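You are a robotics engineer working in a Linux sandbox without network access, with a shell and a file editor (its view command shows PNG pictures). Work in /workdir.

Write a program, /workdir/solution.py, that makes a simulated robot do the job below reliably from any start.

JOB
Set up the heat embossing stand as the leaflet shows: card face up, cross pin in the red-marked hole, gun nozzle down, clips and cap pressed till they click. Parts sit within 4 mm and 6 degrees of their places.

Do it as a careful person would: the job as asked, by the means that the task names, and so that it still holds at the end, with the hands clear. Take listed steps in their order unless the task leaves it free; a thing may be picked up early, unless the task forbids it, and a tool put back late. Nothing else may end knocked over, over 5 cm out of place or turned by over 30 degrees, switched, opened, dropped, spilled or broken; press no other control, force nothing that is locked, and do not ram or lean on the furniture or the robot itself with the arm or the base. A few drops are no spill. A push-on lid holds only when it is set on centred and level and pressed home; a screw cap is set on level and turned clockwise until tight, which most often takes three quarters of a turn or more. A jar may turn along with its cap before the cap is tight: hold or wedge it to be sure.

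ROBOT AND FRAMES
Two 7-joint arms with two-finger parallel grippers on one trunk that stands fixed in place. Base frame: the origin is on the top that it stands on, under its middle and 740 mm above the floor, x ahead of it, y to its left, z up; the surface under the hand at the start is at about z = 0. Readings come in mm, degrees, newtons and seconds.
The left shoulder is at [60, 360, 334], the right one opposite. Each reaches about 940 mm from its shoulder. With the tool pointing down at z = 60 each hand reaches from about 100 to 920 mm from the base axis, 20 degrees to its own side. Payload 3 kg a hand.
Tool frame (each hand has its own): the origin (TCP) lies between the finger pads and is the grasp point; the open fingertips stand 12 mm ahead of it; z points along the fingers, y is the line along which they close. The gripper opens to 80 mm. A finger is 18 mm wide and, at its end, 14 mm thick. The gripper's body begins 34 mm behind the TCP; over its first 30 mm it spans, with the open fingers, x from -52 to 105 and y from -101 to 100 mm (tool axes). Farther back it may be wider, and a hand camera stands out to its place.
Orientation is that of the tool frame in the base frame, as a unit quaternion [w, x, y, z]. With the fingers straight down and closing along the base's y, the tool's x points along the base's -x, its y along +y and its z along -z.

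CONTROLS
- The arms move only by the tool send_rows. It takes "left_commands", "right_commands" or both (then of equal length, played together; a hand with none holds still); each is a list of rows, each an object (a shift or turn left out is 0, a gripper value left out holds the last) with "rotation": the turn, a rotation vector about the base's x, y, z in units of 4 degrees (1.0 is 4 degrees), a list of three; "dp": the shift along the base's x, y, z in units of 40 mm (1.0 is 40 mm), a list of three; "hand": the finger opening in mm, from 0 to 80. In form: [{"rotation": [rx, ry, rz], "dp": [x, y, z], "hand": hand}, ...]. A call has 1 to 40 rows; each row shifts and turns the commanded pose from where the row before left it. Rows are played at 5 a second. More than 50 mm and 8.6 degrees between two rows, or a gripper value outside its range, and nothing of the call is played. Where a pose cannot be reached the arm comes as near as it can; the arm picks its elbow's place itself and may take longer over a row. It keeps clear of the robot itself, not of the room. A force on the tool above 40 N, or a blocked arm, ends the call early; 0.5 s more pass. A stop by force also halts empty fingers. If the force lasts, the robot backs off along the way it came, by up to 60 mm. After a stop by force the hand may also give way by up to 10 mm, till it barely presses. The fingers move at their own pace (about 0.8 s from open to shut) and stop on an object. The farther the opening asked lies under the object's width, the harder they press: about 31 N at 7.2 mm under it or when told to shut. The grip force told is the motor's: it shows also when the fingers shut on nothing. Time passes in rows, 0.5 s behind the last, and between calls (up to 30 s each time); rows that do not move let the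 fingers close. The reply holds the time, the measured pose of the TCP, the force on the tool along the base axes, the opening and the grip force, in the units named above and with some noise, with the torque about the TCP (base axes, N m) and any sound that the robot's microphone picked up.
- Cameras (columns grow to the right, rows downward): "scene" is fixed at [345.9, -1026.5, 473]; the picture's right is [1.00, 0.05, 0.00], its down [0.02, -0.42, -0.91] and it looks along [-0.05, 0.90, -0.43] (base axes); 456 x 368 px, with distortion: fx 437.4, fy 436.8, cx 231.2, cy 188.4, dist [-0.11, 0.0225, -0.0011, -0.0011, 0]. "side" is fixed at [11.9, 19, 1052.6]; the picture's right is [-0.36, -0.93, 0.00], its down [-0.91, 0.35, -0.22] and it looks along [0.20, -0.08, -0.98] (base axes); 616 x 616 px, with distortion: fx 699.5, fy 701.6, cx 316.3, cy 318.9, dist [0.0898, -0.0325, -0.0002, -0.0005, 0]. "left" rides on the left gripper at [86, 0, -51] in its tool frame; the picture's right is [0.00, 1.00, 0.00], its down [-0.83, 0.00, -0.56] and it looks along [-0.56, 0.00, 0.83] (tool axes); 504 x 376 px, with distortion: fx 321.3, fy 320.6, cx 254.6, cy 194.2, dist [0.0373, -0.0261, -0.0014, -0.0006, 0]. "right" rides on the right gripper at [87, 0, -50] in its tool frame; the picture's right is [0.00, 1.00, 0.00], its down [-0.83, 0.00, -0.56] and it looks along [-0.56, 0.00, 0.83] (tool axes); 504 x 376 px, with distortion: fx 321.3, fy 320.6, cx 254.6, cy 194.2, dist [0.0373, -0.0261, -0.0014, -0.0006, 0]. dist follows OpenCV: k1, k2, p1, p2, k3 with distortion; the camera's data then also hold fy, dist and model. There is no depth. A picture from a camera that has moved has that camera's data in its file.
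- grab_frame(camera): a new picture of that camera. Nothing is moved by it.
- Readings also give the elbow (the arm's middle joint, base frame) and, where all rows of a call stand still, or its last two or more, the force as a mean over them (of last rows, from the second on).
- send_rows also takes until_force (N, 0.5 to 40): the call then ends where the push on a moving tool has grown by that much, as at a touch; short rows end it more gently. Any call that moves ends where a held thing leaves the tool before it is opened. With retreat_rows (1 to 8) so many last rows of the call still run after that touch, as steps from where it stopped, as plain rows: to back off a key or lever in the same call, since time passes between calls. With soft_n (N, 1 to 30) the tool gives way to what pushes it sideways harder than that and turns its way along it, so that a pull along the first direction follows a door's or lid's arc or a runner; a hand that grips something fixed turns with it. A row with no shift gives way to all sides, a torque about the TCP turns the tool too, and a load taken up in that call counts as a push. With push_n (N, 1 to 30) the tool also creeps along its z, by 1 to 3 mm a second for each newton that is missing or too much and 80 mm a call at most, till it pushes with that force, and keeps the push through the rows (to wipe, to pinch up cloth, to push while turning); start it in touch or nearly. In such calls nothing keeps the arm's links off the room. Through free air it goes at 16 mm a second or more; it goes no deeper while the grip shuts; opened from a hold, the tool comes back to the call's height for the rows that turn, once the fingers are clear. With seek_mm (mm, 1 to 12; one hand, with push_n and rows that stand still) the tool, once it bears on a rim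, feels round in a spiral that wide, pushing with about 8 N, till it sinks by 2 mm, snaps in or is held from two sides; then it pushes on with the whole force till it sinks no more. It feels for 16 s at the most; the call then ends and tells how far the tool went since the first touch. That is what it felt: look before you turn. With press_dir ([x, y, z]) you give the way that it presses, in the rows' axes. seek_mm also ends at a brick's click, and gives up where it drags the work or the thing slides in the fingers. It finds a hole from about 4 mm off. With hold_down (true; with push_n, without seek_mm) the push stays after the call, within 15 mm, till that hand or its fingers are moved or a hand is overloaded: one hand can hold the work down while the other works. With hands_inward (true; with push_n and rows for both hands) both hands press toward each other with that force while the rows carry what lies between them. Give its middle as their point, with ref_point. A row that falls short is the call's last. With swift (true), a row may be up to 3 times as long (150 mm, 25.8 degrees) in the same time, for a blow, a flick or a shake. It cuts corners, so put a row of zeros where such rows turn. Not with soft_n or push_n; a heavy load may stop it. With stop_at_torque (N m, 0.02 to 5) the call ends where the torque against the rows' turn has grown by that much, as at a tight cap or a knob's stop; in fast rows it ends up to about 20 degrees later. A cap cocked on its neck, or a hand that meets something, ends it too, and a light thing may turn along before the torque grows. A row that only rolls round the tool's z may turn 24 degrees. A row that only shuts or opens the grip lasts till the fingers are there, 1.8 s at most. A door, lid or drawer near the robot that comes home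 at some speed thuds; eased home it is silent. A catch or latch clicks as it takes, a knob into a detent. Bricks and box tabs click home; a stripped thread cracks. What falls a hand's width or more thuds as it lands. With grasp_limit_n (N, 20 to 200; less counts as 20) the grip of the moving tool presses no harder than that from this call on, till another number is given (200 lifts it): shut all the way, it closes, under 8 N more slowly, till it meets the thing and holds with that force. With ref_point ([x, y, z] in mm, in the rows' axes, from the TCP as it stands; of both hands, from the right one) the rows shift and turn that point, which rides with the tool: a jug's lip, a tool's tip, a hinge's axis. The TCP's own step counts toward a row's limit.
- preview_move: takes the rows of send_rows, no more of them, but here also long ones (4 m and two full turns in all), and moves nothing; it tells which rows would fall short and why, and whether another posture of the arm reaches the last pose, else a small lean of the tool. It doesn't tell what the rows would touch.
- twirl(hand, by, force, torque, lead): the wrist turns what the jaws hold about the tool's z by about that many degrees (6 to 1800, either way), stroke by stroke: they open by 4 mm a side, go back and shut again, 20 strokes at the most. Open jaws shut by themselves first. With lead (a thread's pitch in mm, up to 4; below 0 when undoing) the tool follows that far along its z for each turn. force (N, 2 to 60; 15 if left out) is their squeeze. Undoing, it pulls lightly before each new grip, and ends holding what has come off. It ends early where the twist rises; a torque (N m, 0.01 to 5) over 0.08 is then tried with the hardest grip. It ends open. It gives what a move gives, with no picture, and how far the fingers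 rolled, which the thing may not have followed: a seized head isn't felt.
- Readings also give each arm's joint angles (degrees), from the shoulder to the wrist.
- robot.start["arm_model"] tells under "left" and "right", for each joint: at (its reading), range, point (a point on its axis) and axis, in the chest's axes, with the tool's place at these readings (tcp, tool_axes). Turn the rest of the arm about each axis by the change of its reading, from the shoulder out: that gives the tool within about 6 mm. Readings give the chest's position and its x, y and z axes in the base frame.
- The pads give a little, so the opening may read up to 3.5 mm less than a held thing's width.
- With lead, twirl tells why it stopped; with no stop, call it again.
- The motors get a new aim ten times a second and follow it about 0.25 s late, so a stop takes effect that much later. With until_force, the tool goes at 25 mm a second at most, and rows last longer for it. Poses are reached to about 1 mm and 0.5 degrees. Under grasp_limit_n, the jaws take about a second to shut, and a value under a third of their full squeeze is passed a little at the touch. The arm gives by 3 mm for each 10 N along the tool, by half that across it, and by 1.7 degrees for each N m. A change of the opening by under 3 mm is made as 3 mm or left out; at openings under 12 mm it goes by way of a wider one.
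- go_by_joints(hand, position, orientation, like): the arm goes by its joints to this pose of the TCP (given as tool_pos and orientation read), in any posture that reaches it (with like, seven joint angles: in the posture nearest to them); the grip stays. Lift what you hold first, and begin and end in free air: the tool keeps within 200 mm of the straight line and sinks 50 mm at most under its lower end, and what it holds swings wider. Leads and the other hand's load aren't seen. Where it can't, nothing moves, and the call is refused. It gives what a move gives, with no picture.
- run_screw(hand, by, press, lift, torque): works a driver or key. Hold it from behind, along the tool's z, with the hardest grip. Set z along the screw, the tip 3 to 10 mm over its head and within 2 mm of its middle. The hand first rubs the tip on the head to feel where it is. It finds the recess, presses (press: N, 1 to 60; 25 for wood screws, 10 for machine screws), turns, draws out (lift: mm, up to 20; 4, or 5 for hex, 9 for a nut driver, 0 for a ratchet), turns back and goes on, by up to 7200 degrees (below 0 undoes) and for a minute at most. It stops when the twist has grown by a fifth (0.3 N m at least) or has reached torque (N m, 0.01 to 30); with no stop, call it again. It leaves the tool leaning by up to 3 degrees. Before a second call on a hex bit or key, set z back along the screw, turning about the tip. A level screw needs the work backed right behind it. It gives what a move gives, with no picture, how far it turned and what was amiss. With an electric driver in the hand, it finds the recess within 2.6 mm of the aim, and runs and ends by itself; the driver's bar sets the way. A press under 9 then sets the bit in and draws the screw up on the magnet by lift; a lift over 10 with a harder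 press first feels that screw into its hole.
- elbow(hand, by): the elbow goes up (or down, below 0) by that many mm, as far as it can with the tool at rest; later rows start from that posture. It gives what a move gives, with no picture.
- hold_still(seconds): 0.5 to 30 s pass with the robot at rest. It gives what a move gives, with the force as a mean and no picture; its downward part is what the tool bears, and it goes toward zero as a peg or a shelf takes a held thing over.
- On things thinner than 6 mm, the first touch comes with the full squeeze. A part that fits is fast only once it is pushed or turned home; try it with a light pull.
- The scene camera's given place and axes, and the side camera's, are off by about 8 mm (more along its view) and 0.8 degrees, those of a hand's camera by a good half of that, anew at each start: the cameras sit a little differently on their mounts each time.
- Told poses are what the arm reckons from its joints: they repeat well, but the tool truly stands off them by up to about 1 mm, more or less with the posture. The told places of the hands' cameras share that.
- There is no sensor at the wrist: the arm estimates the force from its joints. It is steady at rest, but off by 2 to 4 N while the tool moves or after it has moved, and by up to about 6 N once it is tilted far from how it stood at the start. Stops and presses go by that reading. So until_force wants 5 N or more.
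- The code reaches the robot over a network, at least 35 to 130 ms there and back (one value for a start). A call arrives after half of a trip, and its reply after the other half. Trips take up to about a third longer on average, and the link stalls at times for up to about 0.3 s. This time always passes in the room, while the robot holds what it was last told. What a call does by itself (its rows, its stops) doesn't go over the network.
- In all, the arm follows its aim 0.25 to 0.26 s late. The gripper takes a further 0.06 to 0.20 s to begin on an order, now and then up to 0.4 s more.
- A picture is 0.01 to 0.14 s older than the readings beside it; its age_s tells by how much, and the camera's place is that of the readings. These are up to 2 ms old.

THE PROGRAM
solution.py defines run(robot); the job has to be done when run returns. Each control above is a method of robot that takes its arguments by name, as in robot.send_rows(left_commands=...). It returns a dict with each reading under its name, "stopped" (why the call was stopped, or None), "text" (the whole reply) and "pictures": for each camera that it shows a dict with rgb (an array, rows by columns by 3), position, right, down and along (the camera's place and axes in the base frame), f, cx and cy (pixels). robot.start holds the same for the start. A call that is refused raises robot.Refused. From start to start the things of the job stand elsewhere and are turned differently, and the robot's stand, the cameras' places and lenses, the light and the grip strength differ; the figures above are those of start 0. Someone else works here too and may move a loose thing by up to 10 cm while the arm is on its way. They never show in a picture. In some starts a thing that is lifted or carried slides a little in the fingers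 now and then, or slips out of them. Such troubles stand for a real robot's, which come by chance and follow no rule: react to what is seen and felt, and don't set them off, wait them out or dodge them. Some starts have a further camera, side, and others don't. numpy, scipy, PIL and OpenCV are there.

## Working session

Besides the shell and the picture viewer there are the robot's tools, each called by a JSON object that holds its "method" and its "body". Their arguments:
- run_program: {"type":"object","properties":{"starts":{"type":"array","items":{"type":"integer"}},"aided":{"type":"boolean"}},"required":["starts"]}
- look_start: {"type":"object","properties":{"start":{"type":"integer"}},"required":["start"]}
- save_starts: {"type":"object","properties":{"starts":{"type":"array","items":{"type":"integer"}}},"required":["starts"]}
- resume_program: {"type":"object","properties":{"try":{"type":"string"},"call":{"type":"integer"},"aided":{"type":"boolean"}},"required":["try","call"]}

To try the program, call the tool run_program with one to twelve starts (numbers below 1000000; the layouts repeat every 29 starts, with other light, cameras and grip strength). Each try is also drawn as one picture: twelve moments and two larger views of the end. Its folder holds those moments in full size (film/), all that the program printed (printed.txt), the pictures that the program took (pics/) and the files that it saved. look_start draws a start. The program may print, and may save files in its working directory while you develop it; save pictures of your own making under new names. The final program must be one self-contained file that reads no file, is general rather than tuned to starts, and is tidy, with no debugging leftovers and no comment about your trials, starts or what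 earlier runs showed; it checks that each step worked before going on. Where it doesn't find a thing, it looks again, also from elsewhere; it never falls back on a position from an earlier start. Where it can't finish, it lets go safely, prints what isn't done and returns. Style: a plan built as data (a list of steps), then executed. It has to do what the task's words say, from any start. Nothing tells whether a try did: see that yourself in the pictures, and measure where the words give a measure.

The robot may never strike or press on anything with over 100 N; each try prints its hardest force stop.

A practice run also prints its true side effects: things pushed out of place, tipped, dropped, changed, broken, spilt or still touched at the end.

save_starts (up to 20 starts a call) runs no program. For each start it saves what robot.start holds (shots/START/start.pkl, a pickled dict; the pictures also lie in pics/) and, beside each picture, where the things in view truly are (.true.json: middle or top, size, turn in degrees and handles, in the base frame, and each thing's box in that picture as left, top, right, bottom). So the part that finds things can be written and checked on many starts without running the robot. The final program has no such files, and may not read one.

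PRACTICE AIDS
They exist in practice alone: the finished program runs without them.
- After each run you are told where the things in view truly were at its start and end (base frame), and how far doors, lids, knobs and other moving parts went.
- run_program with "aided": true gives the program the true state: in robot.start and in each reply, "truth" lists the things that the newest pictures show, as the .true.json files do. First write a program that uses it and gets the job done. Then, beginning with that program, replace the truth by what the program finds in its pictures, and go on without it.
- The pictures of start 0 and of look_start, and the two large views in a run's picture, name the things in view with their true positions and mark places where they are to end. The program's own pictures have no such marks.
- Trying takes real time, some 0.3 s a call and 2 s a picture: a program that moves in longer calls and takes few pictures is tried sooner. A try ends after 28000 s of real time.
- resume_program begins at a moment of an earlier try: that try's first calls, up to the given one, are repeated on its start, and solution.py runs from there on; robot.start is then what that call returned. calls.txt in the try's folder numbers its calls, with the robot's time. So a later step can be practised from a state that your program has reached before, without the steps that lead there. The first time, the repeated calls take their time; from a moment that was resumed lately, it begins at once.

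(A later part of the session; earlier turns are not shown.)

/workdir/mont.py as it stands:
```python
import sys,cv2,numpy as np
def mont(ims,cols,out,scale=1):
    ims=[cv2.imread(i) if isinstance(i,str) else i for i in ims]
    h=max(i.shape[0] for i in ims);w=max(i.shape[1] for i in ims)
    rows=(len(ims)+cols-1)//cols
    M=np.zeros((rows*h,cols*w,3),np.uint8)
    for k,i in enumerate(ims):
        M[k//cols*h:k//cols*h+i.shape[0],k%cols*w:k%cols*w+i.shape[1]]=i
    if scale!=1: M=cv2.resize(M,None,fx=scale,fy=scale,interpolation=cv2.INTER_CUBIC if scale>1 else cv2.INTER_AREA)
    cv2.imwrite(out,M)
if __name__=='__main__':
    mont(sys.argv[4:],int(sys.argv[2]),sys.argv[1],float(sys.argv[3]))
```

```bash
cd /workdir; cat src/f_scene.py src/d_finding.py; cat dbg.py
```

```text
# ---------------------------------------------------------------- what is known of the worktop

STEADY = 0.06


@dataclass(eq=False)
class Part:
    """A thing of the kit, where it is (if lost: where it was last), and the pictures taken since it came there."""
    name: str
    kind: Kind
    body: Body = None
    views: list = field(default_factory=list)
    in_hand: np.ndarray = None
    place: "Place" = None
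    lost: bool = True
    clicked: bool = False
    sag: float = 0


def redness(points, views, body):
    """How much redder than green these points of a body show; unseen ones count as faintly red."""
    points = carry(body.pose, points)
    seen = [lookup(view.image, view.project(points)[0][None])[0, view.sees(points, body)] for view in views]
    red, green, _ = np.vstack(seen + [[135, 100, 100]]).sum(0)
    return np.log(red / green)


def patch(x, y, z):
    return np.array(list(itertools.product(x, y, z)), float)


def card_facing(body, views):
    """The card's pose with its copper hexagon toward its -y."""
    half = patch(range(-18, 19), range(-28, -9), [3])
    return max((Body(CARD, body.pose @ turn(spin * Z)) for spin in (0, 180)), key=lambda b: redness(half, views, b))


def red_band(body, views, height):
    return redness(patch([-10], range(-7, 8), np.arange(-2, 3) + height), views, body)


def column_facing(body, views):
    """The column's pose with its red band toward its -x."""
    return max((Body(COLUMN, body.pose @ turn(spin * Z)) for spin in (0, 90, 180, 270)),
               key=lambda b: max(red_band(b, views, height) for height in HOLES))


class Scene:
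    """Both arms, the parts, and all else that is in the way."""

    def __init__(self, robot):
        self.arms = [Arm(robot, name) for name in SIDES]
        self.parts = {name: Part(name, kind) for key, kind in KINDS.items()
                      for name in (["first clip", "second clip"] if key == "clip" else [key])}
        self.base = Part("base", None)
        self.board, self.fixtures, self.walls, self.region = None, [TABLE], list(WALLS), WORKTOP
        self.base_height = None

    def floors(self, part):
        """The level things that this part may rest on."""
        return [self.board, self.base.body] + [each.body for each in self.parts.values()
                                               if each.place and each.kind.shape in (TILE, CARD) and each is not part]

    def loose(self, part):
        """The other parts that lie about."""
        return [each for each in self.parts.values() if not (each.lost or each.place or each is part)]

    def others(self, part=None):
        """The things other than this part that are known to be on the worktop."""
        return [each.body for each in (self.base, *self.parts.values()) if not each.lost and each is not part]

    def things(self, part=None):
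        """All on the worktop that this part and the hands must keep off, lost parts at their last places too."""
        return self.fixtures + [each.body for each in (self.base, *self.parts.values())
                                if each.body and each is not part]

    def surroundings(self, part=None):
        return self.walls + self.things(part)

    def obstacles(self, part=None):
        return TRUNK + self.surroundings(part)

    def without(self, parts):
        scene = copy(self)
        scene.parts = {name: each for name, each in self.parts.items() if each not in parts}
        return scene

    def find_stand(self, views):
        """Find the board, the base and the leaflet, and calibrate the cameras on the base."""
        yaws = np.arange(-10, 10.1, 1)
        self.board = set_on([], likely_places(BOARD, 0, yaws, views, count=1)[0])
        base = calibrate(search(BASE, [0], views, [self.board], [])[0], views)
        if agreement(base, views) < 0.25:
            raise Trouble("the base was not found")
        self.base.body, self.base.lost, self.base_height = base, False, base.pose[2, 3]
        self.board = fit(self.board, views, (8, 8, 0.01, 0.01, 0.01, 2), [base])
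        foot = set_on([], likely_places(LEAFLET_FOOT, 0, yaws, views, count=1)[0])
        self.fixtures.append(self.board)
        self.walls.append(Body(LEAFLET, foot.pose @ turn(-LEAFLET_SLOPE * Y)))
        if foot.middle[0] > base.middle[0]:
            self.region = (WORKTOP[0], np.array([foot.middle[0] + 10, WORKTOP[1][1]]))

    def find_at_start(self, part, views):
        """Find a part as it is laid out, and note the rest that it lies on."""
        if part.kind.rest is BLOCK:
            corners = self.board.points[:, :2]
            body, score = search(Shape(COLUMN.prisms + BLOCK.prisms), [0], views, [self.board], self.others(part),
                                 (corners.min(0) + 20, corners.max(0) - 20))
            self.note(part, body, score, views)
        if not part.body:
            self.note(part, *search(part.kind.shape, part.kind.leans, views, self.floors(part), self.others(part),
                                    self.region), views)
        if part.body and part.kind.rest:
            pose = part.body.pose
            ahead = pose[:3, 0] if pose[2, 2] > 0.7 else pose[:3, 2]
            self.fixtures.append(Body(part.kind.rest, frame(
                turn(np.degrees(np.arctan2(ahead[1], ahead[0])) * Z)[:3, :3], [*pose[:2, 3], BOARD.bounds[1][2]])))

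    def find(self, part, views, region, guesses=()):
        """Find a part however it has come to lie."""
        self.note(part, *search(part.kind.shape, part.kind.lies, views, self.floors(part), self.others(part) + TRUNK,
                                region, guesses), views)

    def note(self, part, body, score, views):
        """Take a match for the part if it is good enough."""
        facing = {CARD: card_facing, COLUMN: column_facing}.get(part.kind.shape, lambda body, views: body)
        if score > FOUND:
            part.body, part.views, part.lost = facing(body, views), list(views), False

    def refine(self, part, view):
        """Measure a resting part anew with a closer view; tell whether it is there."""
        others = self.others(part)
        for views in (part.views + [view], [view]):
            body, _ = measure_widely(part.body, part.kind.lies, views, self.floors(part), others)
            if agreement(body, [view], others) > FOUND:
                part.body, part.views = body, views
                return True
        return False

    def missing(self, view, besides):
        """The other loose parts that this view should show well and does not."""
        found = []
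        for part in self.loose(besides):
            if distance(part.body.middle, view.eye) < 300:
                others, points = self.others(part), part.body.points
                if view.sees(points, None, others).mean() > 0.7:
                    if agreement(fit(part.body, [view], [4] * 6, others, 4), [view], others) < FOUND / 2:
                        found.append(part)
        return found

    def confirm(self, part, views):
        """Measure a part that was set down, and tell whether it shows; it has stayed put unless the views differ."""
        others = self.others(part)
        stayed = fit(part.body, views, (1.5, 1.5, 1, 2, 2, 2), others, 3)
        found = [(stayed, agreement(stayed, views, others))]
        for slide in (0, -7, 7):
            guess = part.body.moved(shift(slide * part.body.pose[:3, 2]))
            moved, _ = measure(guess, part.kind.lies, views, self.floors(part), others, 7)
            found.append((moved, 0.85 * agreement(moved, views, others)))
            if best(found)[1] > CLEAR:
                break
        body, score = best(found)
        if score > CONFIRMED:
            part.body, part.views = body, list(views)
        return score > CONFIRMED

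    def displace(self, part, body):
        """Give a part a new pose; what is placed on it goes along."""
        motion, part.body = body.pose @ inverse(part.body.pose), body
        for guest in self.parts.values():
            if guest.place and guest.place.host is part:
                self.displace(guest, guest.body.moved(motion))

    def take_up_play(self, part, views):
        """Measure how a placed part sits within its play, and how far it sags toward the holder's ring."""
        kind, others = part.kind, self.others(part)
        seats = {sag: Body(kind.shape, part.place.goal @ turn(-sag * Y, 15 * Z)) for sag in kind.sags}
        fits = {sag: fit(seat, views, kind.play, others, 2, pivot=seat.pose[:3, 3]) for sag, seat in seats.items()}
        scores = {sag: agreement(fits[sag], views, others) - STEADY * abs(sag - part.sag) for sag in fits}
        if max(scores.values()) > 0.25:
            part.sag = max(scores, key=scores.get)
            self.displace(part, fits[part.sag])

    def track(self, views):
        """Measure the stand again, so that it is known as these views show it."""
        base = self.base.body.moved(shift((self.base_height - self.base.body.pose[2, 3]) * Z))
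        self.displace(self.base, fit(base, views, (1, 1, 0.7, 0.05, 0.05, 0.7), self.others(self.base), 3))
        for part in (self.parts["column"], self.parts["holder"]):
            if part.place:
                self.take_up_play(part, views)

    def follow_load(self, arm):
        arm.load.body = Body(arm.load.kind.shape, arm.pose @ arm.load.in_hand)

    def measure_load(self, arm, view):
        """Measure how the part sits in the fingers, where it may have slid."""
        self.follow_load(arm)
        part = arm.load
        part.body = measure_held(part.body, arm.pose, view, self.others(part))
        part.in_hand = inverse(arm.pose) @ part.body.pose


# ---------------------------------------------------------------- finding things

CELL = 3
FOUND, CONFIRMED, CLEAR = 0.36, 0.42, 0.65
WORKTOP = (np.array([30, -620]), np.array([690, 540]))


def floor_height(floors, points):
    """The height of the table, the board or the base's plate under each point."""
    heights = np.zeros(len(points))
    for floor in floors:
        plate = floor.shape.prisms[0]
        within = (np.abs(carry(inverse(floor.pose), points)[:, :2]) < plate.half[:2]).all(1)
        heights[within] = np.maximum(heights[within], floor.pose[2, 3] + plate.heights[1])
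    return heights


def set_on(floors, body):
    points = body.points
    return body.moved(shift(Z * np.max(floor_height(floors, points) - points[:, 2])))


def seen_from_above(views, region, height, paints):
    """Maps of how much the level at this height looks like each paint, and the map's points."""
    x, y = np.meshgrid(*(np.arange(low, high, CELL) for low, high in zip(*region)), indexing="ij")
    points = np.dstack([x, y, np.full(x.shape, height)]).astype(float)
    maps, total = {paint: np.zeros(x.shape) for paint in paints}, np.full(x.shape, 1e-3)
    for view in views:
        pixels, seen = view.project(points)
        if seen.any():
            seen[seen] = view.sees(points[seen])
            weight, tones = unit(view.eye - points[seen])[:, 2] ** 6, lookup(view.tones, pixels)[seen]
            total[seen] += weight
            for paint in paints:
                maps[paint][seen] += weight * likeness(tones, paint)
    return {paint: np.float32(image / total) for paint, image in maps.items()}, points


def stencil(body):
    """For each paint, a filter that answers to the body's look from above."""
    count = int(np.abs(body.points[:, :2]).max() / CELL) + 4
    x, y = np.meshgrid(*[np.arange(-count, count + 1.0) * CELL] * 2, indexing="ij")
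    back = inverse(body.pose)
    below, eye = carry(back, np.c_[x.ravel(), y.ravel(), np.full(x.size, -300)]), carry(back, 1e6 * Z)
    shown = np.full(x.size, "-", object)
    for prism in sorted(body.shape.prisms, key=lambda p: carry(body.pose, p.middle + p.half[2] * Z)[2]):
        shown[prism.hides(below, eye, 0.35 * prism.bevel)] = prism.paint
    shown = shown.reshape(x.shape)
    inside = shown != "-"
    rim = cv2.dilate(np.uint8(inside), np.ones((7, 7), np.uint8)) > cv2.dilate(np.uint8(inside), None)
    return {paint: np.float32((shown == paint) / inside.sum() - 0.6 * (shown == paint).sum() / inside.sum() * rim / rim.sum())
            for paint in set(shown[inside]) - {None}}


def likely_places(shape, lean, yaws, views, region=WORKTOP, others=(), count=4):
    """The bodies of this shape, leaning so and about at the board's height, that best match by colour."""
    body = Body(shape, turn(lean * Y) @ shift(-shape.middle))
    body = body.moved(shift(Z * (6 - body.points[:, 2].min())))
    widest = max(shape.prisms, key=lambda p: p.half[0] * p.half[1])
    height = max(carry(body.pose, widest.middle + end * widest.half[2] * Z)[2] for end in (1, -1))
    maps, points = seen_from_above(views, region, height, {p.paint for p in shape.prisms} - {None})
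    scores = np.array([sum(cv2.filter2D(maps[paint], -1, kernel, borderType=cv2.BORDER_REPLICATE)
                           for paint, kernel in stencil(body.moved(turn(yaw * Z))).items()) for yaw in yaws])
    for other in others:
        gaps = other.gap(points.reshape(-1, 3) * [1, 1, 0] + other.middle * Z)
        scores[:, gaps.reshape(points.shape[:2]) < 8] = -1
    found = []
    for _ in range(count):
        k, i, j = np.unravel_index(np.argmax(scores), scores.shape)
        found.append(body.moved(shift(points[i, j] * [1, 1, 0]) @ turn(yaws[k] * Z)))
        alike = np.abs((yaws - yaws[k] + 180) % 360 - 180) < 50
        scores[np.ix_(alike, np.abs(np.arange(scores.shape[1]) - i) < 6, np.abs(np.arange(scores.shape[2]) - j) < 6)] = -1
    return found


def best(found):
    """The pair of body and score that scores highest."""
    return max(found, key=lambda each: each[1])


def measure(guess, leans, views, floors, others, reach=6):
    """The best explanation of the views near a guess, resting flat if that will do, and its score."""
    def levelled(body):
        axis = body.pose[:3, 2]
        rest = np.radians(min(leans, key=lambda lean: abs(lean - angle(axis, Z))))
        wanted = np.cos(rest) * Z + np.sin(rest) * unit(axis * [1, 1, 0] + 1e-6 * X)
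        return body.moved(turn(swing(axis, wanted), body.middle))

    def rated(body, spread, reach, bonus=0):
        body = fit(body, views, spread, others, reach)
        if set_on(floors, body).middle[2] > body.middle[2] + 0.5:
            body = fit(set_on(floors, body), views, (6, 6, 0.01, 0.01, 0.01, 5), others, 4)
        return body, agreement(body, views, others) * (1 + bonus)

    views = [view for view in views if view.project(guess.middle)[1]]
    views = sorted(views, key=lambda view: distance(view.eye, guess.middle))[:5]
    free = (8, 8, 8, 15, 15, 15)
    found = [rated(guess, free, reach)]
    flat = set_on(floors, levelled(guess))
    drop = flat.points[:, 2].min() - floor_height(floors, flat.points)
    if drop.max() > 3 and found[0][1] > 0.2:
        downhill = unit((flat.points[drop > 3].mean(0) - flat.middle) * [1, 1, 0])
        for tilt in np.array([0.5, 1]) * min(35, 900 / guess.shape.radius):
            found.append(rated(set_on(floors, flat.moved(turn(tilt * np.cross(Z, downhill), flat.middle))), free, reach))
    level = levelled(best(found)[0])
    found.append(rated(level, (3, 3, 3, 0.01, 0.01, 5), 3, 0.04))
    found.append(rated(set_on(floors, level), (3, 3, 0.01, 0.01, 0.01, 5), 3, 0.08))
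    return best(found)


def measure_widely(guess, leans, views, floors, others):
    """Measure a body; while the match is not clear, also from guesses that are shifted or tipped to each side."""
    found = [measure(guess, leans, views, floors, others, 5)]
    for side in (X, -X, Y, -Y):
        for motion in (shift(14 * side), turn(18 * side, guess.middle)) if best(found)[1] < CLEAR else ():
            body, score = measure(set_on(floors, guess.moved(motion)), leans, views, floors, others, 5)
            found.append((body, 0.88 * score))
    return best(found)


def measure_held(guess, tool, view, others):
    """The best explanation of the view for a body between the fingers; a slide there must show clearly."""
    def extent(body):
        pixels = view.project(view.edges(body, others)[0])[0]
        return np.linalg.norm(pixels.std(0)) if len(pixels) > 1 else 1

    def rated(body, spread, reach, doubt):
        body = fit(body, [view], spread, others, reach, tool[:3, :3], tool[:3, 3])
        if doubt and Body(PALM, tool).gap(body.points).min() < -2:
            return body, -1
        return body, agreement(body, [view], others) * min(1, 1.25 * extent(body) / usual) - doubt

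    usual, loose = extent(guess), (5, 0.5, 5, 1, 10, 1)
    found = [rated(guess, (1, 0.5, 0.7, 0.7, 2, 0.7), 3, 0), rated(guess, loose, 8, 0.06)]
    if best(found)[1] < CLEAR:
        slid = [rated(guess.moved(tool @ shift([x, 0, z]) @ turn(tip * Y) @ inverse(tool)), loose, 4, 0.12)
                for x in (-6, 0, 6) for z in (-6, 0, 6, 12) for tip in range(-30, 31, 12)]
        found += slid + [rated(best(slid)[0], loose, 2, 0.12)]
    return best(found)[0]


def search(shape, leans, views, floors, others, region=WORKTOP, guesses=()):
    """The best match for a shape near the guesses or anywhere in the region, and its score."""
    found = [(None, 0)] + [measure(guess, leans, views, floors, others, 8) for guess in guesses]
    things = [other for other in others if other not in floors]
    for lean in leans:
        plain = lean % 180 == 0 and all(prism.round for prism in shape.prisms)
        yaws = np.arange(0, 360, 360 if plain else min(15, 500 / shape.radius))
        for guess in likely_places(shape, lean, yaws, views, region, things, 5):
            body, score = measure(set_on(floors, guess), leans, views, floors, others, 8)
            if all(other.gap(body.points).min() > -4 for other in others):
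                found.append((body, score))
    if FOUND / 2 < best(found)[1] < CLEAR:
        found.append(measure_widely(best(found)[0], leans, views, floors, others))
    return best(found)




# ======== DEBUG
PROFILE = False
DROPS = 0
import time as _time, traceback as _tb
np.set_printoptions(precision=1, suppress=True, linewidth=200)
_T = {'truth': [], 't': 0, 'n': 0, 'seen': set()}
_NAMES = {'tile': 'white tile', 'card': 'powdered card', 'column': 'square column', 'pin': 'cross pin', 'holder': 'holder arm', 'cap': 'column cap',
          'gun': 'heat gun', 'first clip': 'red clip', 'second clip': 'red clip', 'base': 'stand base'}
def _err(part):
    if part.lost: return 'lost'
    key = _NAMES.get(part.name, part.name.replace(' pot', ' powder pot'))
    c = [t for t in _T['truth'] if key in t['name']]
    if not c: return f'at{part.body.middle} lean {angle(part.body.pose[:3,2],Z):.1f}'
    t = min(c, key=lambda t: distance(part.body.middle, t['centre']))
    return f"e{part.body.middle - t['centre']} lean {angle(part.body.pose[:3,2],-Z if part.name=='pin' else Z):.1f}/{t['tilt']}" + (f" yaw {np.degrees(np.arctan2(part.body.pose[1,0],part.body.pose[0,0])):.1f}/{t['yaw']:.0f}" if len(getattr(part.kind,'spins',()))<3 else '')
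def _log(*a): open('log.txt', 'a').write(' '.join(f"[{_T['n']} {_T['t']:.0f}] {' '.join(map(str, a))}".split()).replace('[ ', '[') + '\n')
_print = print
def print(*a): _log('PRINT', *a); _print(*a)
class _Robot:
    def __init__(s, r): s.r = r; s.start = r.start; s.Refused = r.Refused; _T['truth'] = r.start.get('truth', [])
    def __getattr__(s, k):
        def call(**kw):
            _T['n'] += 1
            rep = getattr(s.r, k)(**kw)
            if k == 'grab_frame': new = rep.get('truth', []); _T['truth'] = new + [t for t in _T['truth'] if not any(n['name'] == t['name'] for n in new)]
            _T['t'] = rep.get('t', _T['t']); old = _T.get('rep'); _T['rep'] = rep if 'left_elbow' in rep else old
            if 'left_elbow' in rep: _T['elbow'] = np.maximum(_T.get('elbow', -999), [rep['left_elbow'][1], -rep['right_elbow'][1], -min(rep['left_elbow'][2], rep['right_elbow'][2])])
            if 'left_elbow' in rep and k != 'preview_move' and rep['left_elbow'][1] > 432: _log('    WIDE', k, np.round(rep['left_elbow']), np.round(rep['left_tool_pos']), np.round(rep['left_joint angles']))
            if k == 'go_by_joints': h = kw['hand']; _log('    joints', h, np.round(old[h + '_joint angles']), '->', np.round(rep[h + '_joint angles']), round(rep['t'] - old['t'], 1), 's', np.round(rep[h + '_tool_pos']))
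            if k == 'elbow': h = kw['hand']; _log('    elbow', h, np.round(old[h + '_elbow']), '->', np.round(rep[h + '_elbow']), np.round(rep[h + '_joint angles']), 'tool moved', round(distance(np.array(old[h + '_tool_pos']), rep[h + '_tool_pos']), 1))
            for key in rep:
                if key not in s.start and key not in ('truth',):
                    if 'hand out of reach' in key and k == 'elbow' or key.startswith(('stops so far', 'hardest press', 'taken', 'stopped in')) or 'allow a turn' in key or 'mean force' in key: continue
                    if 'force on the tool' not in key and (k != 'preview_move' or 'short' in key): _log('   ', k, key, '=', str(rep[key])[:150], *([rep['left_contact_force'][2], rep['right_contact_force'][2]] if key == 'heard' else []))
            if rep.get('stopped') and 'as much as was asked' not in rep['stopped']: _log('    STOPPED', rep['stopped'][:160])
            return rep
        return call
def _wrap(owner, name, after):
    f = owner[name] if isinstance(owner, dict) else getattr(owner, name)
    def g(*a, **k):
        t0 = _time.process_time(); r = f(*a, **k); _T['cpu'] = _time.process_time() - t0; after(r, *a, **k); return r
    owner.__setitem__(name, g) if isinstance(owner, dict) else setattr(owner, name, g)
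def _tool(p): return f"{p[:3,3].round()} tilt {angle(p[:3,2],-Z):.0f} cam {np.degrees(np.arctan2(p[1,0],p[0,0])):.0f}"
def _leg(r, scene, part, place, *a):
    r and _log('leg', part.name, r.arm.name, _tool(r.taking), '->', _tool(r.leaving), 'STAGE' if r.place is not place else '', f"{_T['cpu']:.1f}s")
_wrap(globals(), 'best_leg', _leg)
_wrap(Scene, 'refine', lambda r, s, p, v: _log('  refine', '' if r else 'NO', p.name, _err(p), f"{agreement(p.body,[v],s.others(p)):.2f}", len(p.views)))
_wrap(Scene, 'track', lambda r, s, v: _log('  track', *[f"{p.name} {_err(p)} {agreement(p.body,v,s.others(p)):.2f} |" for p in (s.base, *[q for q in s.parts.values() if q.place and q.kind.play])]))
_wrap(Scene, 'confirm', lambda r, s, p, v: _log('  confirm', 'ok' if r else 'NO', p.name, _err(p), f"{agreement(p.body,v,s.others(p)):.2f}"))
_wrap(Scene, 'measure_load', lambda r, s, arm, v: _log('  load', arm.load.name, _err(arm.load), f"{agreement(arm.load.body,[v],s.others(arm.load)):.2f}"))
_REC = []; _VIEWS = []
def _rec(tag, s, p, v):
    _REC.append(dict(tag=tag, n=_T['n'], name=p.name, view=v.index, mount=v.mount.pose, tool=v.tool, gap=v.gap,
                     poses={q.name: q.body.pose for q in (s.base, *s.parts.values()) if not q.lost}, truth=_T['truth']))
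def _look(v, arm): v.index = len(_VIEWS); _VIEWS.append(dict(tool=v.tool, gap=v.gap, mount=v.mount))
_wrap(Arm, 'look', _look)
_wrap(Scene, 'refine', lambda r, s, p, v: _rec('refine', s, p, v))
_wrap(Scene, 'track', lambda r, s, v: v and _rec('track', s, s.base, v[-1]))
_wrap(Scene, 'confirm', lambda r, s, p, v: v and _rec('confirm', s, p, v[-1]))
_wrap(Scene, 'measure_load', lambda r, s, arm, v: _rec('load', s, arm.load, v))
_wrap(Scene, "note", lambda r, s, p, *a: _log('  find', p.name, _err(p)))
def _feel(r, arm, pose, *a, **k):
    rep = _T['rep']; r and _log('  feel', 'touch' if r else 'free', arm.pose[:3,3] - pose[:3,3], 'F', rep[arm.name + '_contact_force'], 'gap', arm.gap)
_wrap(Arm, 'feel', _feel)
def _fore(r, link, joints, poses):
    _T['track'] = r
    if r is None: _log('    forecast none', len(poses), np.round(joints), _tool(poses[-1]))
_wrap(Linkage, 'forearm', _fore)
def _reach(r, arm, poses, obstacles):
    t = _T['track']
    if t is not None:
        spare = np.min([b.gap(t.reshape(-1, 3)) for b in obstacles], 0).reshape(len(t), -1) - FOREARM
        if spare.min() < 0: _log('    forecast tight', r, spare.min(0), t[spare.min(1).argmin(), spare.min(0).argmin()], _tool(poses[-1]))
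        _T['forecast'] = t[-1, 0]
_wrap(Arm, 'reaches', _reach)
_raise = Arm.raise_elbow
def _raising(arm):
    if distance(_T['forecast'], arm.elbow) > 25: _log('    forecast off', _T['forecast'], arm.elbow)
    _raise(arm)
Arm.raise_elbow = _raising
_wrap(globals(), 'feel_home', lambda r, *a: _log(f'  short {r:.1f}'))
_wrap(Arm, 'wiggle', lambda r, arm, *a: _log('  wiggle', arm.pose[:3,3], _T['rep'][arm.name + '_contact_force']))
_wrap(Arm, 'shut', lambda r, arm, *a: _log('  shut', arm.gap, np.round(_T['rep'][arm.name + '_joint angles']), np.round(posture(arm.side, arm.pose)) - [0,0,0,45]))
_wrap(Arm, 'settle', lambda r, arm, pose, *a: _log('  settle', arm.pose[:3,3] - pose[:3,3], np.round(_T['rep'][arm.name + '_joint angles']), np.round(posture(arm.side, arm.pose)) - [0,0,0,45]))
_make_plan = make_plan
def make_plan(scene, views):
    import pickle
    plan = _make_plan(scene, views)
    return [s for s in plan if not ONLY or any(k in s.part.name for k in ONLY)]
_run = run
def run(robot):
    import cProfile, resource; pr = cProfile.Profile(_time.process_time) if PROFILE else None
    try: pr.runcall(_run, _Robot(robot)) if pr else _run(_Robot(robot))
    except Exception as e: _log('EXC', repr(e) if isinstance(e, Trouble) else _tb.format_exc()[-700:])
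    import pickle; pickle.dump(dict(rec=_REC, views=[{**v, 'mount': v['mount'].pose} for v in _VIEWS]), open('rec.pkl', 'wb'))
    pr and pr.dump_stats('prof.out')
    _log('cpu', round(_time.process_time()), 'MB', resource.getrusage(0).ru_maxrss // 1000, 'elbow', _T['elbow'].round())
_inspect = inspect
def inspect(scene): _log('inspect'); _inspect(scene)
_follow = Arm.follow
def _dropping(arm, poses, opening=None):
    import inspect as _i
    if 'drops' not in _T:
        rng = _T['rng'] = np.random.default_rng(int(abs(arm.robot.start['left_tool_pos'][1]) * 10) + DROPS)
        pool = DROP_POOL or list(KINDS); _T['drops'] = list(rng.choice(pool, min(DROPS, len(pool)), replace=False)); DROPS and _log('PRINT drops', *_T['drops'])
    key = arm.load and arm.load.name.replace('first ', '').replace('second ', '')
    if key in _T['drops'] and len(poses) > 3 and 'travel' in [f.function for f in _i.stack()[:4]]:
        _T['drops'].remove(key); k = _T['rng'].integers(1, len(poses) + 1); _follow(arm, poses[:k]); part = arm.load
        _log('PRINT forced drop', key, (arm.pose @ part.in_hand)[:3, 3].round())
        arm.load = None; arm.send([{'hand': arm.gap + 6}, {}, {}, {}]); arm.load = part; arm.shut()
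        return _follow(arm, poses[k:] or poses[-1:])
    _follow(arm, poses, opening)
Arm.follow = _dropping
DROP_POOL = ["cap", "holder", "gun", "column"]
```

```bash
cd /workdir; cat src/e_arm.py; ls runs/049_start116 runs/049_start116/pics | head -80; sed -n 315,340p runs/049_start116/calls.txt | cut -c1-250
```

```text
# ---------------------------------------------------------------- moving an arm

def posture(side, tools):
    """For tool poses, about how an arm with its elbow up stands: its reach and its three wrist joints."""
    shoulder, axis = SHOULDER * [1, side, 1], tools[..., :3, 2]
    flange = wrist = tools[..., :3, 3] - 212 * axis
    for _ in range(4):
        out, reach = unit(wrist - shoulder), distance(wrist, shoulder)
        normal = unit(np.cross(Z, out))
        droop = (np.arccos(np.clip((reach ** 2 + 47600) / (786 * reach), -1, 1)) + 0.21)[..., None]
        forearm = np.cos(droop) * out - np.sin(droop) * np.cross(out, normal)
        back = unit(dot(forearm, axis)[..., None] * axis - forearm + 0.7 * np.cross(normal, axis))
        wrist = flange + 88 * back
    spin = side * np.degrees(np.arctan2(dot(back, tools[..., :3, 1]), dot(back, tools[..., :3, 0])))
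    bend = np.degrees(np.arctan2(-dot(forearm, back), dot(forearm, axis)))
    return reach, angle(np.cross(axis, back), normal), bend, (spin + 225) % 360 - 180


def strain(value, easy, limit):
    """Nothing while a value is easy, rising to one at its limit, and endless beyond."""
    share = np.maximum((value - easy) / (limit - easy), 0)
    return np.where(share > 1, np.inf, share ** 2)


def awkwardness(side, tools):
    reach, roll, bend, spin = posture(side, tools)
    clearance = distance(carry(tools, -110 * Z)[..., :2], SHOULDER[:2] * [1, -side])
    return (2 * strain(clearance, 280, 140) + 2 * strain(reach, 560, 705) + 3 * strain(reach, 380, 250)
            + 2 * strain(roll, 40, 150) + 3 * strain(bend, 25, -24) + strain(np.abs(spin), 0, 156)
            + 2 * strain(angle(tools[..., :3, 2], -Z), 0, 100))


def line(start, end, length=45, degrees=8, twist=0):
    """Poses from start to end in even steps, with so many whole extra turns about the tool's z."""
    bow = swing(start[:3, 2], end[:3, 2])
    roll = turn_between(turn(bow) @ start, end) @ end[:3, 2] + 360 * twist
    count = int(max(distance(start[:3, 3], end[:3, 3]) / length, np.hypot(np.linalg.norm(bow), roll) / degrees)) + 1
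    return [frame((turn(share * bow) @ start @ turn(share * roll * Z))[:3, :3],
                  start[:3, 3] + share * (end[:3, 3] - start[:3, 3])) for share in np.arange(1, count + 1) / count]


def sweep(side, start, end):
    """The line from start to end that keeps the last joint of the wrist within its range."""
    def excursion(poses):
        return np.abs(np.unwrap(posture(side, np.array([start] + poses))[3], period=360)).max()

    return min((line(start, end, twist=twist) for twist in (0, 1, -1)), key=excursion)


def backed(tool, length):
    return tool @ shift(-length * Z)


def near(a, b, length, degrees):
    return distance(a[:3, 3], b[:3, 3]) < length and np.linalg.norm(turn_between(a, b)) < degrees


class Linkage:
    """The joints of an arm, as the robot describes them."""

    def __init__(self, start, name):
        self.model = {key: np.array(value, float) for key, value in start["arm_model"][name].items()}
        self.chest = frame(np.transpose(start["chest axes"]), start["chest position"])

    def stand(self, joints):
        """The axis of each joint, a point on each axis, and the tool's pose."""
        model, pose, axes, points = self.model, self.chest, [], []
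        for axis, point, change in zip(model["axis"], model["point"], joints - model["at"]):
            axes.append(pose[:3, :3] @ axis)
            points.append(carry(pose, point))
            pose = pose @ turn(change * axis, point)
        return np.array(axes), np.array(points), pose @ frame(model["tool_axes"].T, model["tcp"])

    def forearm(self, joints, poses):
        """Points from elbow to wrist at each pose of a path, which the arm follows by the least turning.

        None if a joint would pass its range or whip round: there is no telling where the elbow goes then.
        """
        low, high = self.model["range"].T
        track = []
        for pose in poses:
            before = joints
            for _ in range(3):
                axes, points, tool = self.stand(joints)
                rates = np.c_[np.radians(np.cross(axes, tool[:3, 3] - points)), axes].T
                joints = joints + np.linalg.pinv(rates) @ np.r_[pose[:3, 3] - tool[:3, 3], turn_between(tool, pose)]
            if np.abs(joints - before).max() > 28 or np.maximum(low - joints, joints - high).max() > 6:
                return None
            track.append(np.linspace(points[3], points[4], len(FOREARM)))
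        return np.array(track)


class Arm:
    """One arm with its hand and camera."""

    def __init__(self, robot, name):
        self.robot, self.name, self.side, self.linkage = robot, name, SIDES[name], Linkage(robot.start, name)
        self.mount, self.load, self.span, self.clicks, self.shunned = Mount(), None, 0, 0, []
        self.parking = frame(DOWN[:3, :3], [560, 360 * self.side, 470])
        self.bias, self.looks = np.zeros(3), 0
        self.read(robot.start)
        self.view(robot.start)

    def read(self, reply):
        w, x, y, z = reply[self.name + "_orientation"]
        self.pose = frame(Rotation.from_quat([x, y, z, w]).as_matrix(), reply[self.name + "_tool_pos"] + self.bias)
        self.gap = reply[self.name + "_finger_gap"]
        self.elbow, self.joints = np.array(reply[self.name + "_elbow"]), np.array(reply[self.name + "_joint angles"])
        return reply

    def view(self, reply):
        """The reply's picture; its place also shows the bias of the tool's told position."""
        view = View(reply["pictures"][self.name], self.gap, self.mount)
        self.looks += 1
        change = (view.tool[:3, 3] - self.pose[:3, 3]) / self.looks
        self.bias, self.pose = self.bias + change, shift(change) @ self.pose
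        return view

    def look(self):
        self.send([{}] * 2)
        return self.view(self.robot.grab_frame(camera=self.name))

    def rows(self, poses):
        return [{"dp": ((b[:3, 3] - a[:3, 3]) / 40).tolist(), "rotation": (turn_between(a, b) / 4).tolist()}
                for a, b in zip([self.pose] + poses, poses)]

    def send(self, rows, **options):
        """Play rows; tell whether the call was stopped."""
        try:
            reply = self.read(self.robot.send_rows(**{self.name + "_commands": rows}, **options))
        except self.robot.Refused as refusal:
            raise Trouble(f"the {self.name} arm refused a move ({refusal})") from refusal
        self.clicks += any(sound in str(reply.get("heard")) for sound in ("snap", "click"))
        if self.load and self.gap < max(self.span - 6, 1):
            part, self.load = self.load, None
            body = Body(part.kind.shape, self.pose @ part.in_hand)
            part.body, part.lost = body.moved(shift((20 - body.middle[2]) * Z)), True
            raise Trouble(f"the {part.name} has left the fingers")
        return reply["stopped"] is not None

    def reaches(self, poses, obstacles):
        """Whether the arm can follow these poses from where it is, with its forearm clear of the obstacles."""
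        track = self.linkage.forearm(self.joints, [self.pose] + poses)
        if track is None:
            return False
        spare = np.min([body.gap(track.reshape(-1, 3)) for body in obstacles], 0).reshape(len(track), -1) - FOREARM
        if (spare < np.minimum(spare[0] - 10, 0)).any():
            return False
        rows = self.rows(poses[::-len(poses) // 39][::-1])
        try:
            reply = self.robot.preview_move(**{self.name + "_commands": rows})
        except self.robot.Refused:
            return False
        return not any("would fall short" in key for key in reply)

    def follow(self, poses, opening=None):
        """Go through free air."""
        rows = self.rows(poses)
        if opening:
            rows[0]["hand"] = float(opening)
        for first in range(0, len(rows), 40):
            if self.send(rows[first:first + 40]):
                raise Trouble(f"the {self.name} arm was stopped on its way")
        if not near(self.pose, poses[-1], 4, 2) and near(self.pose, poses[-1], 30, 10):
            self.send(self.rows(line(self.pose, poses[-1], 10)) + [{}])
        if not near(self.pose, poses[-1], 6, 3):
            raise Trouble(f"the {self.name} arm fell short")

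    def raise_elbow(self):
        """The elbow swivels aside from move to move; bring it back over the line from shoulder to wrist."""
        shoulder = SHOULDER * [1, self.side, 1]
        if abs((self.elbow - shoulder) @ unit(np.cross(Z, carry(self.pose, -212 * Z) - shoulder))) > 70:
            with suppress(self.robot.Refused):
                self.read(self.robot.elbow(hand=self.name, by=300))

    def untwist(self):
        """At the parking pose, undo the twist that the joints have gathered."""
        if np.abs(self.joints - PARKED_JOINTS).max() > 25:
            with suppress(self.robot.Refused):
                self.read(self.robot.go_by_joints(hand=self.name, position=self.parking[:3, 3].tolist(),
                                                  orientation=[0, 0, 1, 0], like=PARKED_JOINTS))

    def settle(self, pose, tip):
        """Come to rest at a pose close by, as exactly as the arm can at this point of the tool's frame."""
        for within in np.arange(0.4, 0.9, 0.07):
            if near(self.pose @ shift(tip), pose @ shift(tip), within, within):
                return
            if self.send(self.rows(line(self.pose, pose, 4, 2)) + [{}], until_force=12):
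                return

    def feel(self, pose, step=2.0, force=7):
        """Go straight toward a pose till something is touched; tell whether it was."""
        return self.send(self.rows(line(self.pose, pose, max(step, distance(self.pose[:3, 3], pose[:3, 3]) / 39))),
                         until_force=force)

    def wiggle(self, axes):
        """Bear lightly along the third axis and circle a little, so that a part held up on a rim drops in."""
        pressed = shift(2 * axes[:, 2]) @ self.pose
        self.send(self.rows([shift(radius * axes @ [np.cos(phase), np.sin(phase), 0])
                             @ turn(0.6 * radius * np.sin(1.5 * phase) * axes[:, 2], pressed[:3, 3]) @ pressed
                             for radius in (0.7, 1.4) for phase in np.arange(10) * np.pi / 5] + [pressed]),
                  until_force=20)

    def press(self, direction, step=1.0):
        """Push along a direction till a click is heard or the force stops the arm, then ease off."""
        start, clicks = self.pose, self.clicks
        for depth in np.arange(2 * step, 24, 2 * step):
            if self.send([{"dp": (step / 40 * direction).tolist()}] * 2):
                return
            if self.clicks > clicks:
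                break
        lead = depth - (self.pose[:3, 3] - start[:3, 3]) @ direction
        self.send([{"dp": (-lead / 40 * direction).tolist()}, {}])

    def open(self, opening):
        self.load = None
        self.send([{"hand": float(min(opening, 80))}] + [{}] * 2)

    def shut(self, squeeze=200):
        self.send([{"hand": 0.0}] + [{}] * 3, grasp_limit_n=squeeze)

    def aimed(self, point, heading, tilt, length):
        """The tool pose that shows a point in the middle of the picture, from so far."""
        tool = turn(heading * Z) @ turn(tilt * Y) @ DOWN
        return shift(point - carry(tool @ CAMERA, length * Z)) @ tool


runs/049_start116:
calls.txt
film
film.png
log.txt
pics
printed.txt
rec.pkl
solution.py

runs/049_start116/pics:
000_left.json
000_left.png
000_right.json
000_right.png
000_scene.json
000_scene.png
000_side.json
000_side.png
007_left.json
007_left.png
011_left.json
011_left.png
016_left.json
016_left.png
020_left.json
020_left.png
027_right.json
027_right.png
032_right.json
032_right.png
036_right.json
036_right.png
041_right.json
041_right.png
046_right.json
046_right.png
051_right.json
051_right.png
058_left.json
058_left.png
063_left.json
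063_left.png
071_left.json
071_left.png
083_left.json
083_left.png
091_left.json
091_left.png
097_left.json
097_left.png
109_left.json
109_left.png
116_left.json
116_left.png
127_right.json
127_right.png
131_right.json
131_right.png
136_right.json
136_right.png
140_right.json
140_right.png
150_left.json
150_left.png
162_left.json
162_left.png
175_left.json
175_left.png
186_right.json
186_right.png
197_right.json
197_right.png
210_right.json
210_right.png
219_left.json
219_left.png
229_left.json
229_left.png
237_left.json
315 442.0 s preview_move
316 443.0 s send_rows
317 445.2 s send_rows
318 446.4 s send_rows
319 448.0 s send_rows
320 448.2 s preview_move
321 450.5 s send_rows
322 451.5 s send_rows
323 451.6 s grab_frame
324 456.6 s send_rows
325 457.6 s send_rows
326 462.6 s send_rows
327 467.4 s send_rows
328 470.4 s send_rows
329 472.2 s send_rows
330 473.8 s send_rows
331 474.8 s send_rows
332 475.8 s send_rows
333 475.9 s grab_frame
334 476.6 s preview_move
335 479.9 s send_rows
336 480.9 s send_rows
337 481.0 s grab_frame
338 481.1 s preview_move
339 484.6 s send_rows
340 484.7 s preview_move
```

```bash
cd /workdir; cat ov.py; cat res.py; tail -30 runs/049_start116/log.txt | cut -c1-200
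```

```text
from dev import *
"ov.py run cols size n[:name+name]... overlay of the records at call numbers"
rec,view=records(sys.argv[1]); show=[]
for a in sys.argv[4:]:
    n,*names=a.split(':'); rs=[r for r in rec if r['n']==int(n)]; r=rs[-1]; B=r['bodies']; names=names or [x['name'] for x in rs]
    v=view(r['view']); im=cv2.resize((255*(v.image[:,:,::-1]/255.)**.7).astype(np.uint8),None,fx=float(sys.argv[3]),fy=float(sys.argv[3]),interpolation=cv2.INTER_CUBIC); S=float(sys.argv[3])
    for k,c in zip(names,[(0,255,0),(0,255,255),(255,0,255),(255,255,0)]):
        k=[x for x in B if k in x][0]
        for q in v.project(v.edges(B[k],[b for j,b in B.items() if j!=k])[0])[0]: cv2.circle(im,tuple(((q+.5)*S*4-2).astype(int)),4,c,-1,cv2.LINE_AA,2)
    cv2.putText(im,a,(5,15),0,.5,(255,255,255)); show.append(im)
mont(show,int(sys.argv[2]),'v/s.png')
import sys,glob,re
"res.py run: short report"
for d in sorted(glob.glob(f'runs/{sys.argv[1]}_start*'),key=lambda d:int(d.split('start')[1])):
    try: L=open(d+'/log.txt').read().split('\n')
    except Exception: print(d,'no log'); continue
    print('==',d, 'legs',sum('shut' in l and 'PRINT' not in l for l in L),'wiggles',sum('wiggle' in l for l in L),'previews short',sum('preview_move' in l for l in L), 'forecast',[sum('forecast '+k in l for l in L) for k in ('none','tight','off')],'stage',sum('STAGE' in l for l in L), L[-2])
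    last=None; n=0
    for l in L:
        if re.search('PRINT|EXC|STOPPED|leant|out of reach',l):
            k=l.split('] ',1)[-1]
            if k!=last and 'held thing' not in k and 'elbow' not in k and n<int(sys.argv[2] if len(sys.argv)>2 else 9): print('  ',l[:170]); n+=1
            last=k
[593 892] feel touch [0.5 0.2 9.6] F [1.0, 2.9, 1.5] gap 33.5
[594 897] wiggle [431.9 -287.7 60.8] [2.9, 5.2, 3.9]
[595 898] feel touch [-0.3 -0.1 8.9] F [1.4, 3.1, 2.4] gap 33.5
[595 898] short 6.9
[598 900] load silver pot e[3.6 -1.5 0.1] lean 3.5/10 0.70
[605 908] settle [0.2 -0.1 0. ] [8. 27. -1. 126. 11. 74. 11.] [471. 10. 75. 13.]
[606 910] feel touch [0.4 0. 9.9] F [2.2, 1.1, 1.9] gap 33.5
[607 914] wiggle [429.7 -286.3 61.2] [2.0, -2.2, 4.0]
[608 916] feel touch [-0.2 0.1 9.4] F [1.7, -2.1, 2.2] gap 33.5
[608 916] short 7.4
[610 918] feel touch [1. -0.6 61.5] F [0.4, 1.3, 2.3] gap 33.5
[612 921] PRINT Trying again, as the silver pot is held up 3 mm short of its place.
[620 930] track base e[-0.7 -0.6 -1.5] lean 0.0/0 yaw 0.2/-90 0.54 | column e[-0.7 -0.2 -1.2] lean 0.0/0 yaw 0.3/-90 0.65 |
[620 930] confirm ok pin e[-0.1 -0.5 -0.6] lean 91.0/91 0.72
[620 930] PRINT Trying again, as no grip on the pin leaves the hand enough room.
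[628 943] track base e[-0.7 -0.4 -1.5] lean 0.0/0 yaw 0.1/-90 0.51 | column e[-0.8 -0.1 -1.2] lean 0.0/0 yaw 0.2/-90 0.62 |
[628 943] confirm ok pin e[-0. -0.3 -0.9] lean 91.5/91 0.68
[628 943] PRINT Trying again, as no grip on the pin leaves the hand enough room.
[636 956] track base e[-0.6 -0.6 -1.6] lean 0.0/0 yaw 0.2/-90 0.54 | column e[-0.6 -0.2 -1.3] lean 0.0/0 yaw 0.3/-90 0.68 |
[636 956] confirm ok pin e[0. -0.3 -1. ] lean 92.0/91 0.67
[636 956] PRINT Trying again, as no grip on the pin leaves the hand enough room.
[644 968] track base e[-0.5 -0.7 -1.3] lean 0.0/0 yaw 0.1/-90 0.54 | column e[-0.5 -0.5 -1.1] lean 0.0/0 yaw 0.3/-90 0.68 |
[644 968] confirm ok pin e[-0. -0.4 -0.9] lean 92.0/91 0.69
[644 968] PRINT Trying again, as no grip on the pin leaves the hand enough room.
[652 981] track base e[-0.6 -0.6 -1.7] lean 0.0/0 yaw 0.1/-90 0.53 | column e[-0.6 -0.1 -1.4] lean 0.0/0 yaw 0.3/-90 0.67 |
[652 981] confirm ok pin e[0.1 -0.4 -1. ] lean 92.2/91 0.67
[652 981] PRINT Trying again, as no grip on the pin leaves the hand enough room.
[652 981] PRINT Stopping, as the pin could not be brought to its place.
[652 981] PRINT Not done: stand the silver pot in its ring; push the pin through the red-marked hole; lower the holder down the column onto the pin; press the cap on the column; hang the gun nozzle do
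[654 987] cpu 177 MB 243 elbow [388. 430. -426.]
```

```bash
cd /workdir; python3 ov.py 049_start116 2 1.6 313:pin 323:pin 333:pin+column 343:pin+column; ls runs/049_start116/film
```

```text
00_0s.png
01_37s.png
02_86s.png
03_121s.png
04_176s.png
05_248s.png
06_309s.png
07_427s.png
08_597s.png
09_776s.png
10_861s.png
11_987s.pngTraceback (most recent call last):
  File "/workdir/ov.py", line 8, in <module>
    k=[x for x in B if k in x][0]
      ~~~~~~~~~~~~~~~~~~~~~~~~^^^
IndexError: list index out of range
```

View /workdir/v/s.png

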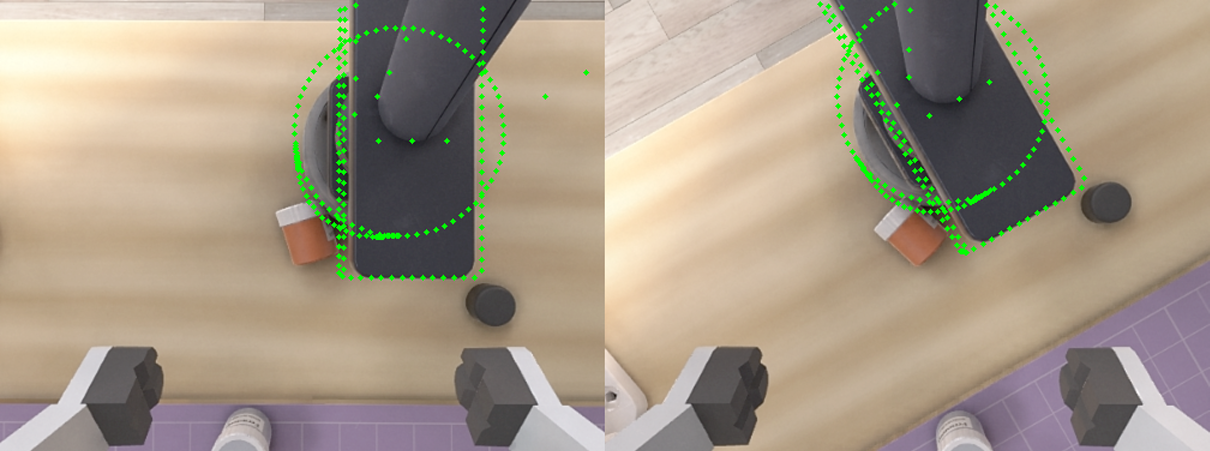

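```bash
cd /workdir; python3 ov.py 049_start116 2 1.6 313:pin 323:pin 333:column 343:column; cat dev.py | head -60
```

```text
import sys,glob,json,pickle,os,time,types
import numpy as np, cv2
from mont import mont
def source(): return ''.join(open(f).read() for f in sorted(glob.glob('/workdir/src/*.py')))
open('/workdir/main.py','w').write(source())
from main import *
import main
CAMT=frame(np.array([[0,1,0],[-0.826,0,-0.564],[-0.564,0,0.826]]).T,[86.5,0,-50.5])
def loadpic(f):
    j=json.load(open(f[:-4]+'.json')); j['rgb']=cv2.imread(f)[:,:,::-1].copy(); return j
def survey(run):
    s=int(run.split('start')[1]); st=pickle.load(open(f'shots/{s%29}/start.pkl','rb')); out={}
    for h in SIDES:
        q=st[h+'_orientation']; tool=frame(Rotation.from_quat(q[1:]+q[:1]).as_matrix(),st[h+'_tool_pos']); m=Mount()
        out[h]=[]
        for f in sorted(glob.glob(f'runs/{run}/pics/*_{h}.png'),key=lambda f:int(os.path.basename(f).split('_')[0]))[1:]:
            j=loadpic(f); out[h].append(View(j,st[h+'_finger_gap'],m))
    f=glob.glob(f'runs/{run}/**/truth.json',recursive=True)
    if f: return out,json.load(open(f[0]))
    T={}
    for f in glob.glob(f'shots/{s%29 if s>39 else s}/pics/*.true.json'):
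        j=json.load(open(f)); j=j if isinstance(j,list) else [v for v in j.values() if isinstance(v,list)][0]
        for t in j:
            if 'centre' in t: T[t['name'],tuple(t['centre'])]=t
    return {h:out[h][:6] for h in out},list(T.values())
def draw(view,bodies,others=(),size=450,extra=None,pad=15):
    P=[view.edges(b,others)[0] for b in bodies]+([extra] if extra is not None else []); P=np.vstack(P)
    if len(P)<3: return None
    uv=view.project(P)[0]; H,W=view.image.shape[:2]
    lo=np.maximum(uv.min(0)-pad,0).astype(int); hi=np.minimum(uv.max(0)+pad,[W,H]).astype(int); S=size/max(hi-lo)
    im=(255*(view.image[lo[1]:hi[1],lo[0]:hi[0],::-1]/255.)**.7).astype(np.uint8); im=cv2.resize(im,None,fx=S,fy=S,interpolation=cv2.INTER_CUBIC)
    for q in uv: cv2.circle(im,tuple(((q-lo+.5)*S*4-2).astype(int)),4,(0,255,0),-1,cv2.LINE_AA,2)
    return im
np.set_printoptions(precision=2,suppress=True,linewidth=200)
def calibrated(run):
    V,T=survey(run); b=[x for x in T if x['name']=='stand base'][0]['centre']
    for h in V: find_fingers(finger_view(V[h]))
    allv=V['left']+V['right']; return V,allv,T,calibrate(Body(BASE,shift([b[0],b[1],9])),allv)
def dims(make,par,cases,reach=(3,2,2),spread=(3,3,3,.01,.01,3)):
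    "make(par)->Shape; cases: list of (pose,views,others). fits par"
    from scipy.optimize import least_squares
    par=dict(par); keys=list(par); cases=[list(c) for c in cases]
    for pix in reach:
        sh=make(par); A=[];B=[]; res=[]
        alt=[make({**par,k:par[k]+1e-3}) for k in keys]
        for a in alt: a.step=sh.step
        H=np.eye(len(keys))*1e-2; gsum=np.zeros(len(keys))
        for c in cases:
            body=fit(Body(sh,c[0]),c[1],spread,c[2],pix); c[0]=body.pose; rows=[];O=[];W=[]
            for v in c[1]:
                e=carry(inverse(body.pose),v.eye); P0,T0,out=sh.contour(e); P=carry(body.pose,P0); ok=v.sees(P,body,c[2])
                if ok.sum()<2: continue
                alts=[a.contour(e)[0] for a in alt]
                if any(len(x)!=len(P0) for x in alts): continue
                uv,n,g=v.trace(P[ok],T0[ok]@body.pose[:3,:3].T); o,cl=v.search(uv,n,pix)
                J=np.array([dot((x-P0)[ok]@body.pose[:3,:3].T,g)/1e-3 for x in alts]).T
                rows.append(np.c_[J,levers(P[ok],g,body.middle)]);O.append(o);W.append(cl/(1+(o/.5)**2))
            if not rows: continue
            R=np.vstack(rows);O=np.concatenate(O);W=np.concatenate(W); n=len(keys); res.append(O[W>.1])
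            M=R.T*W@R+np.diag([0]*n+list(4/np.array(spread)**2)); g=R.T*W@O; K=M[:n,n:]@np.linalg.inv(M[n:,n:])
```

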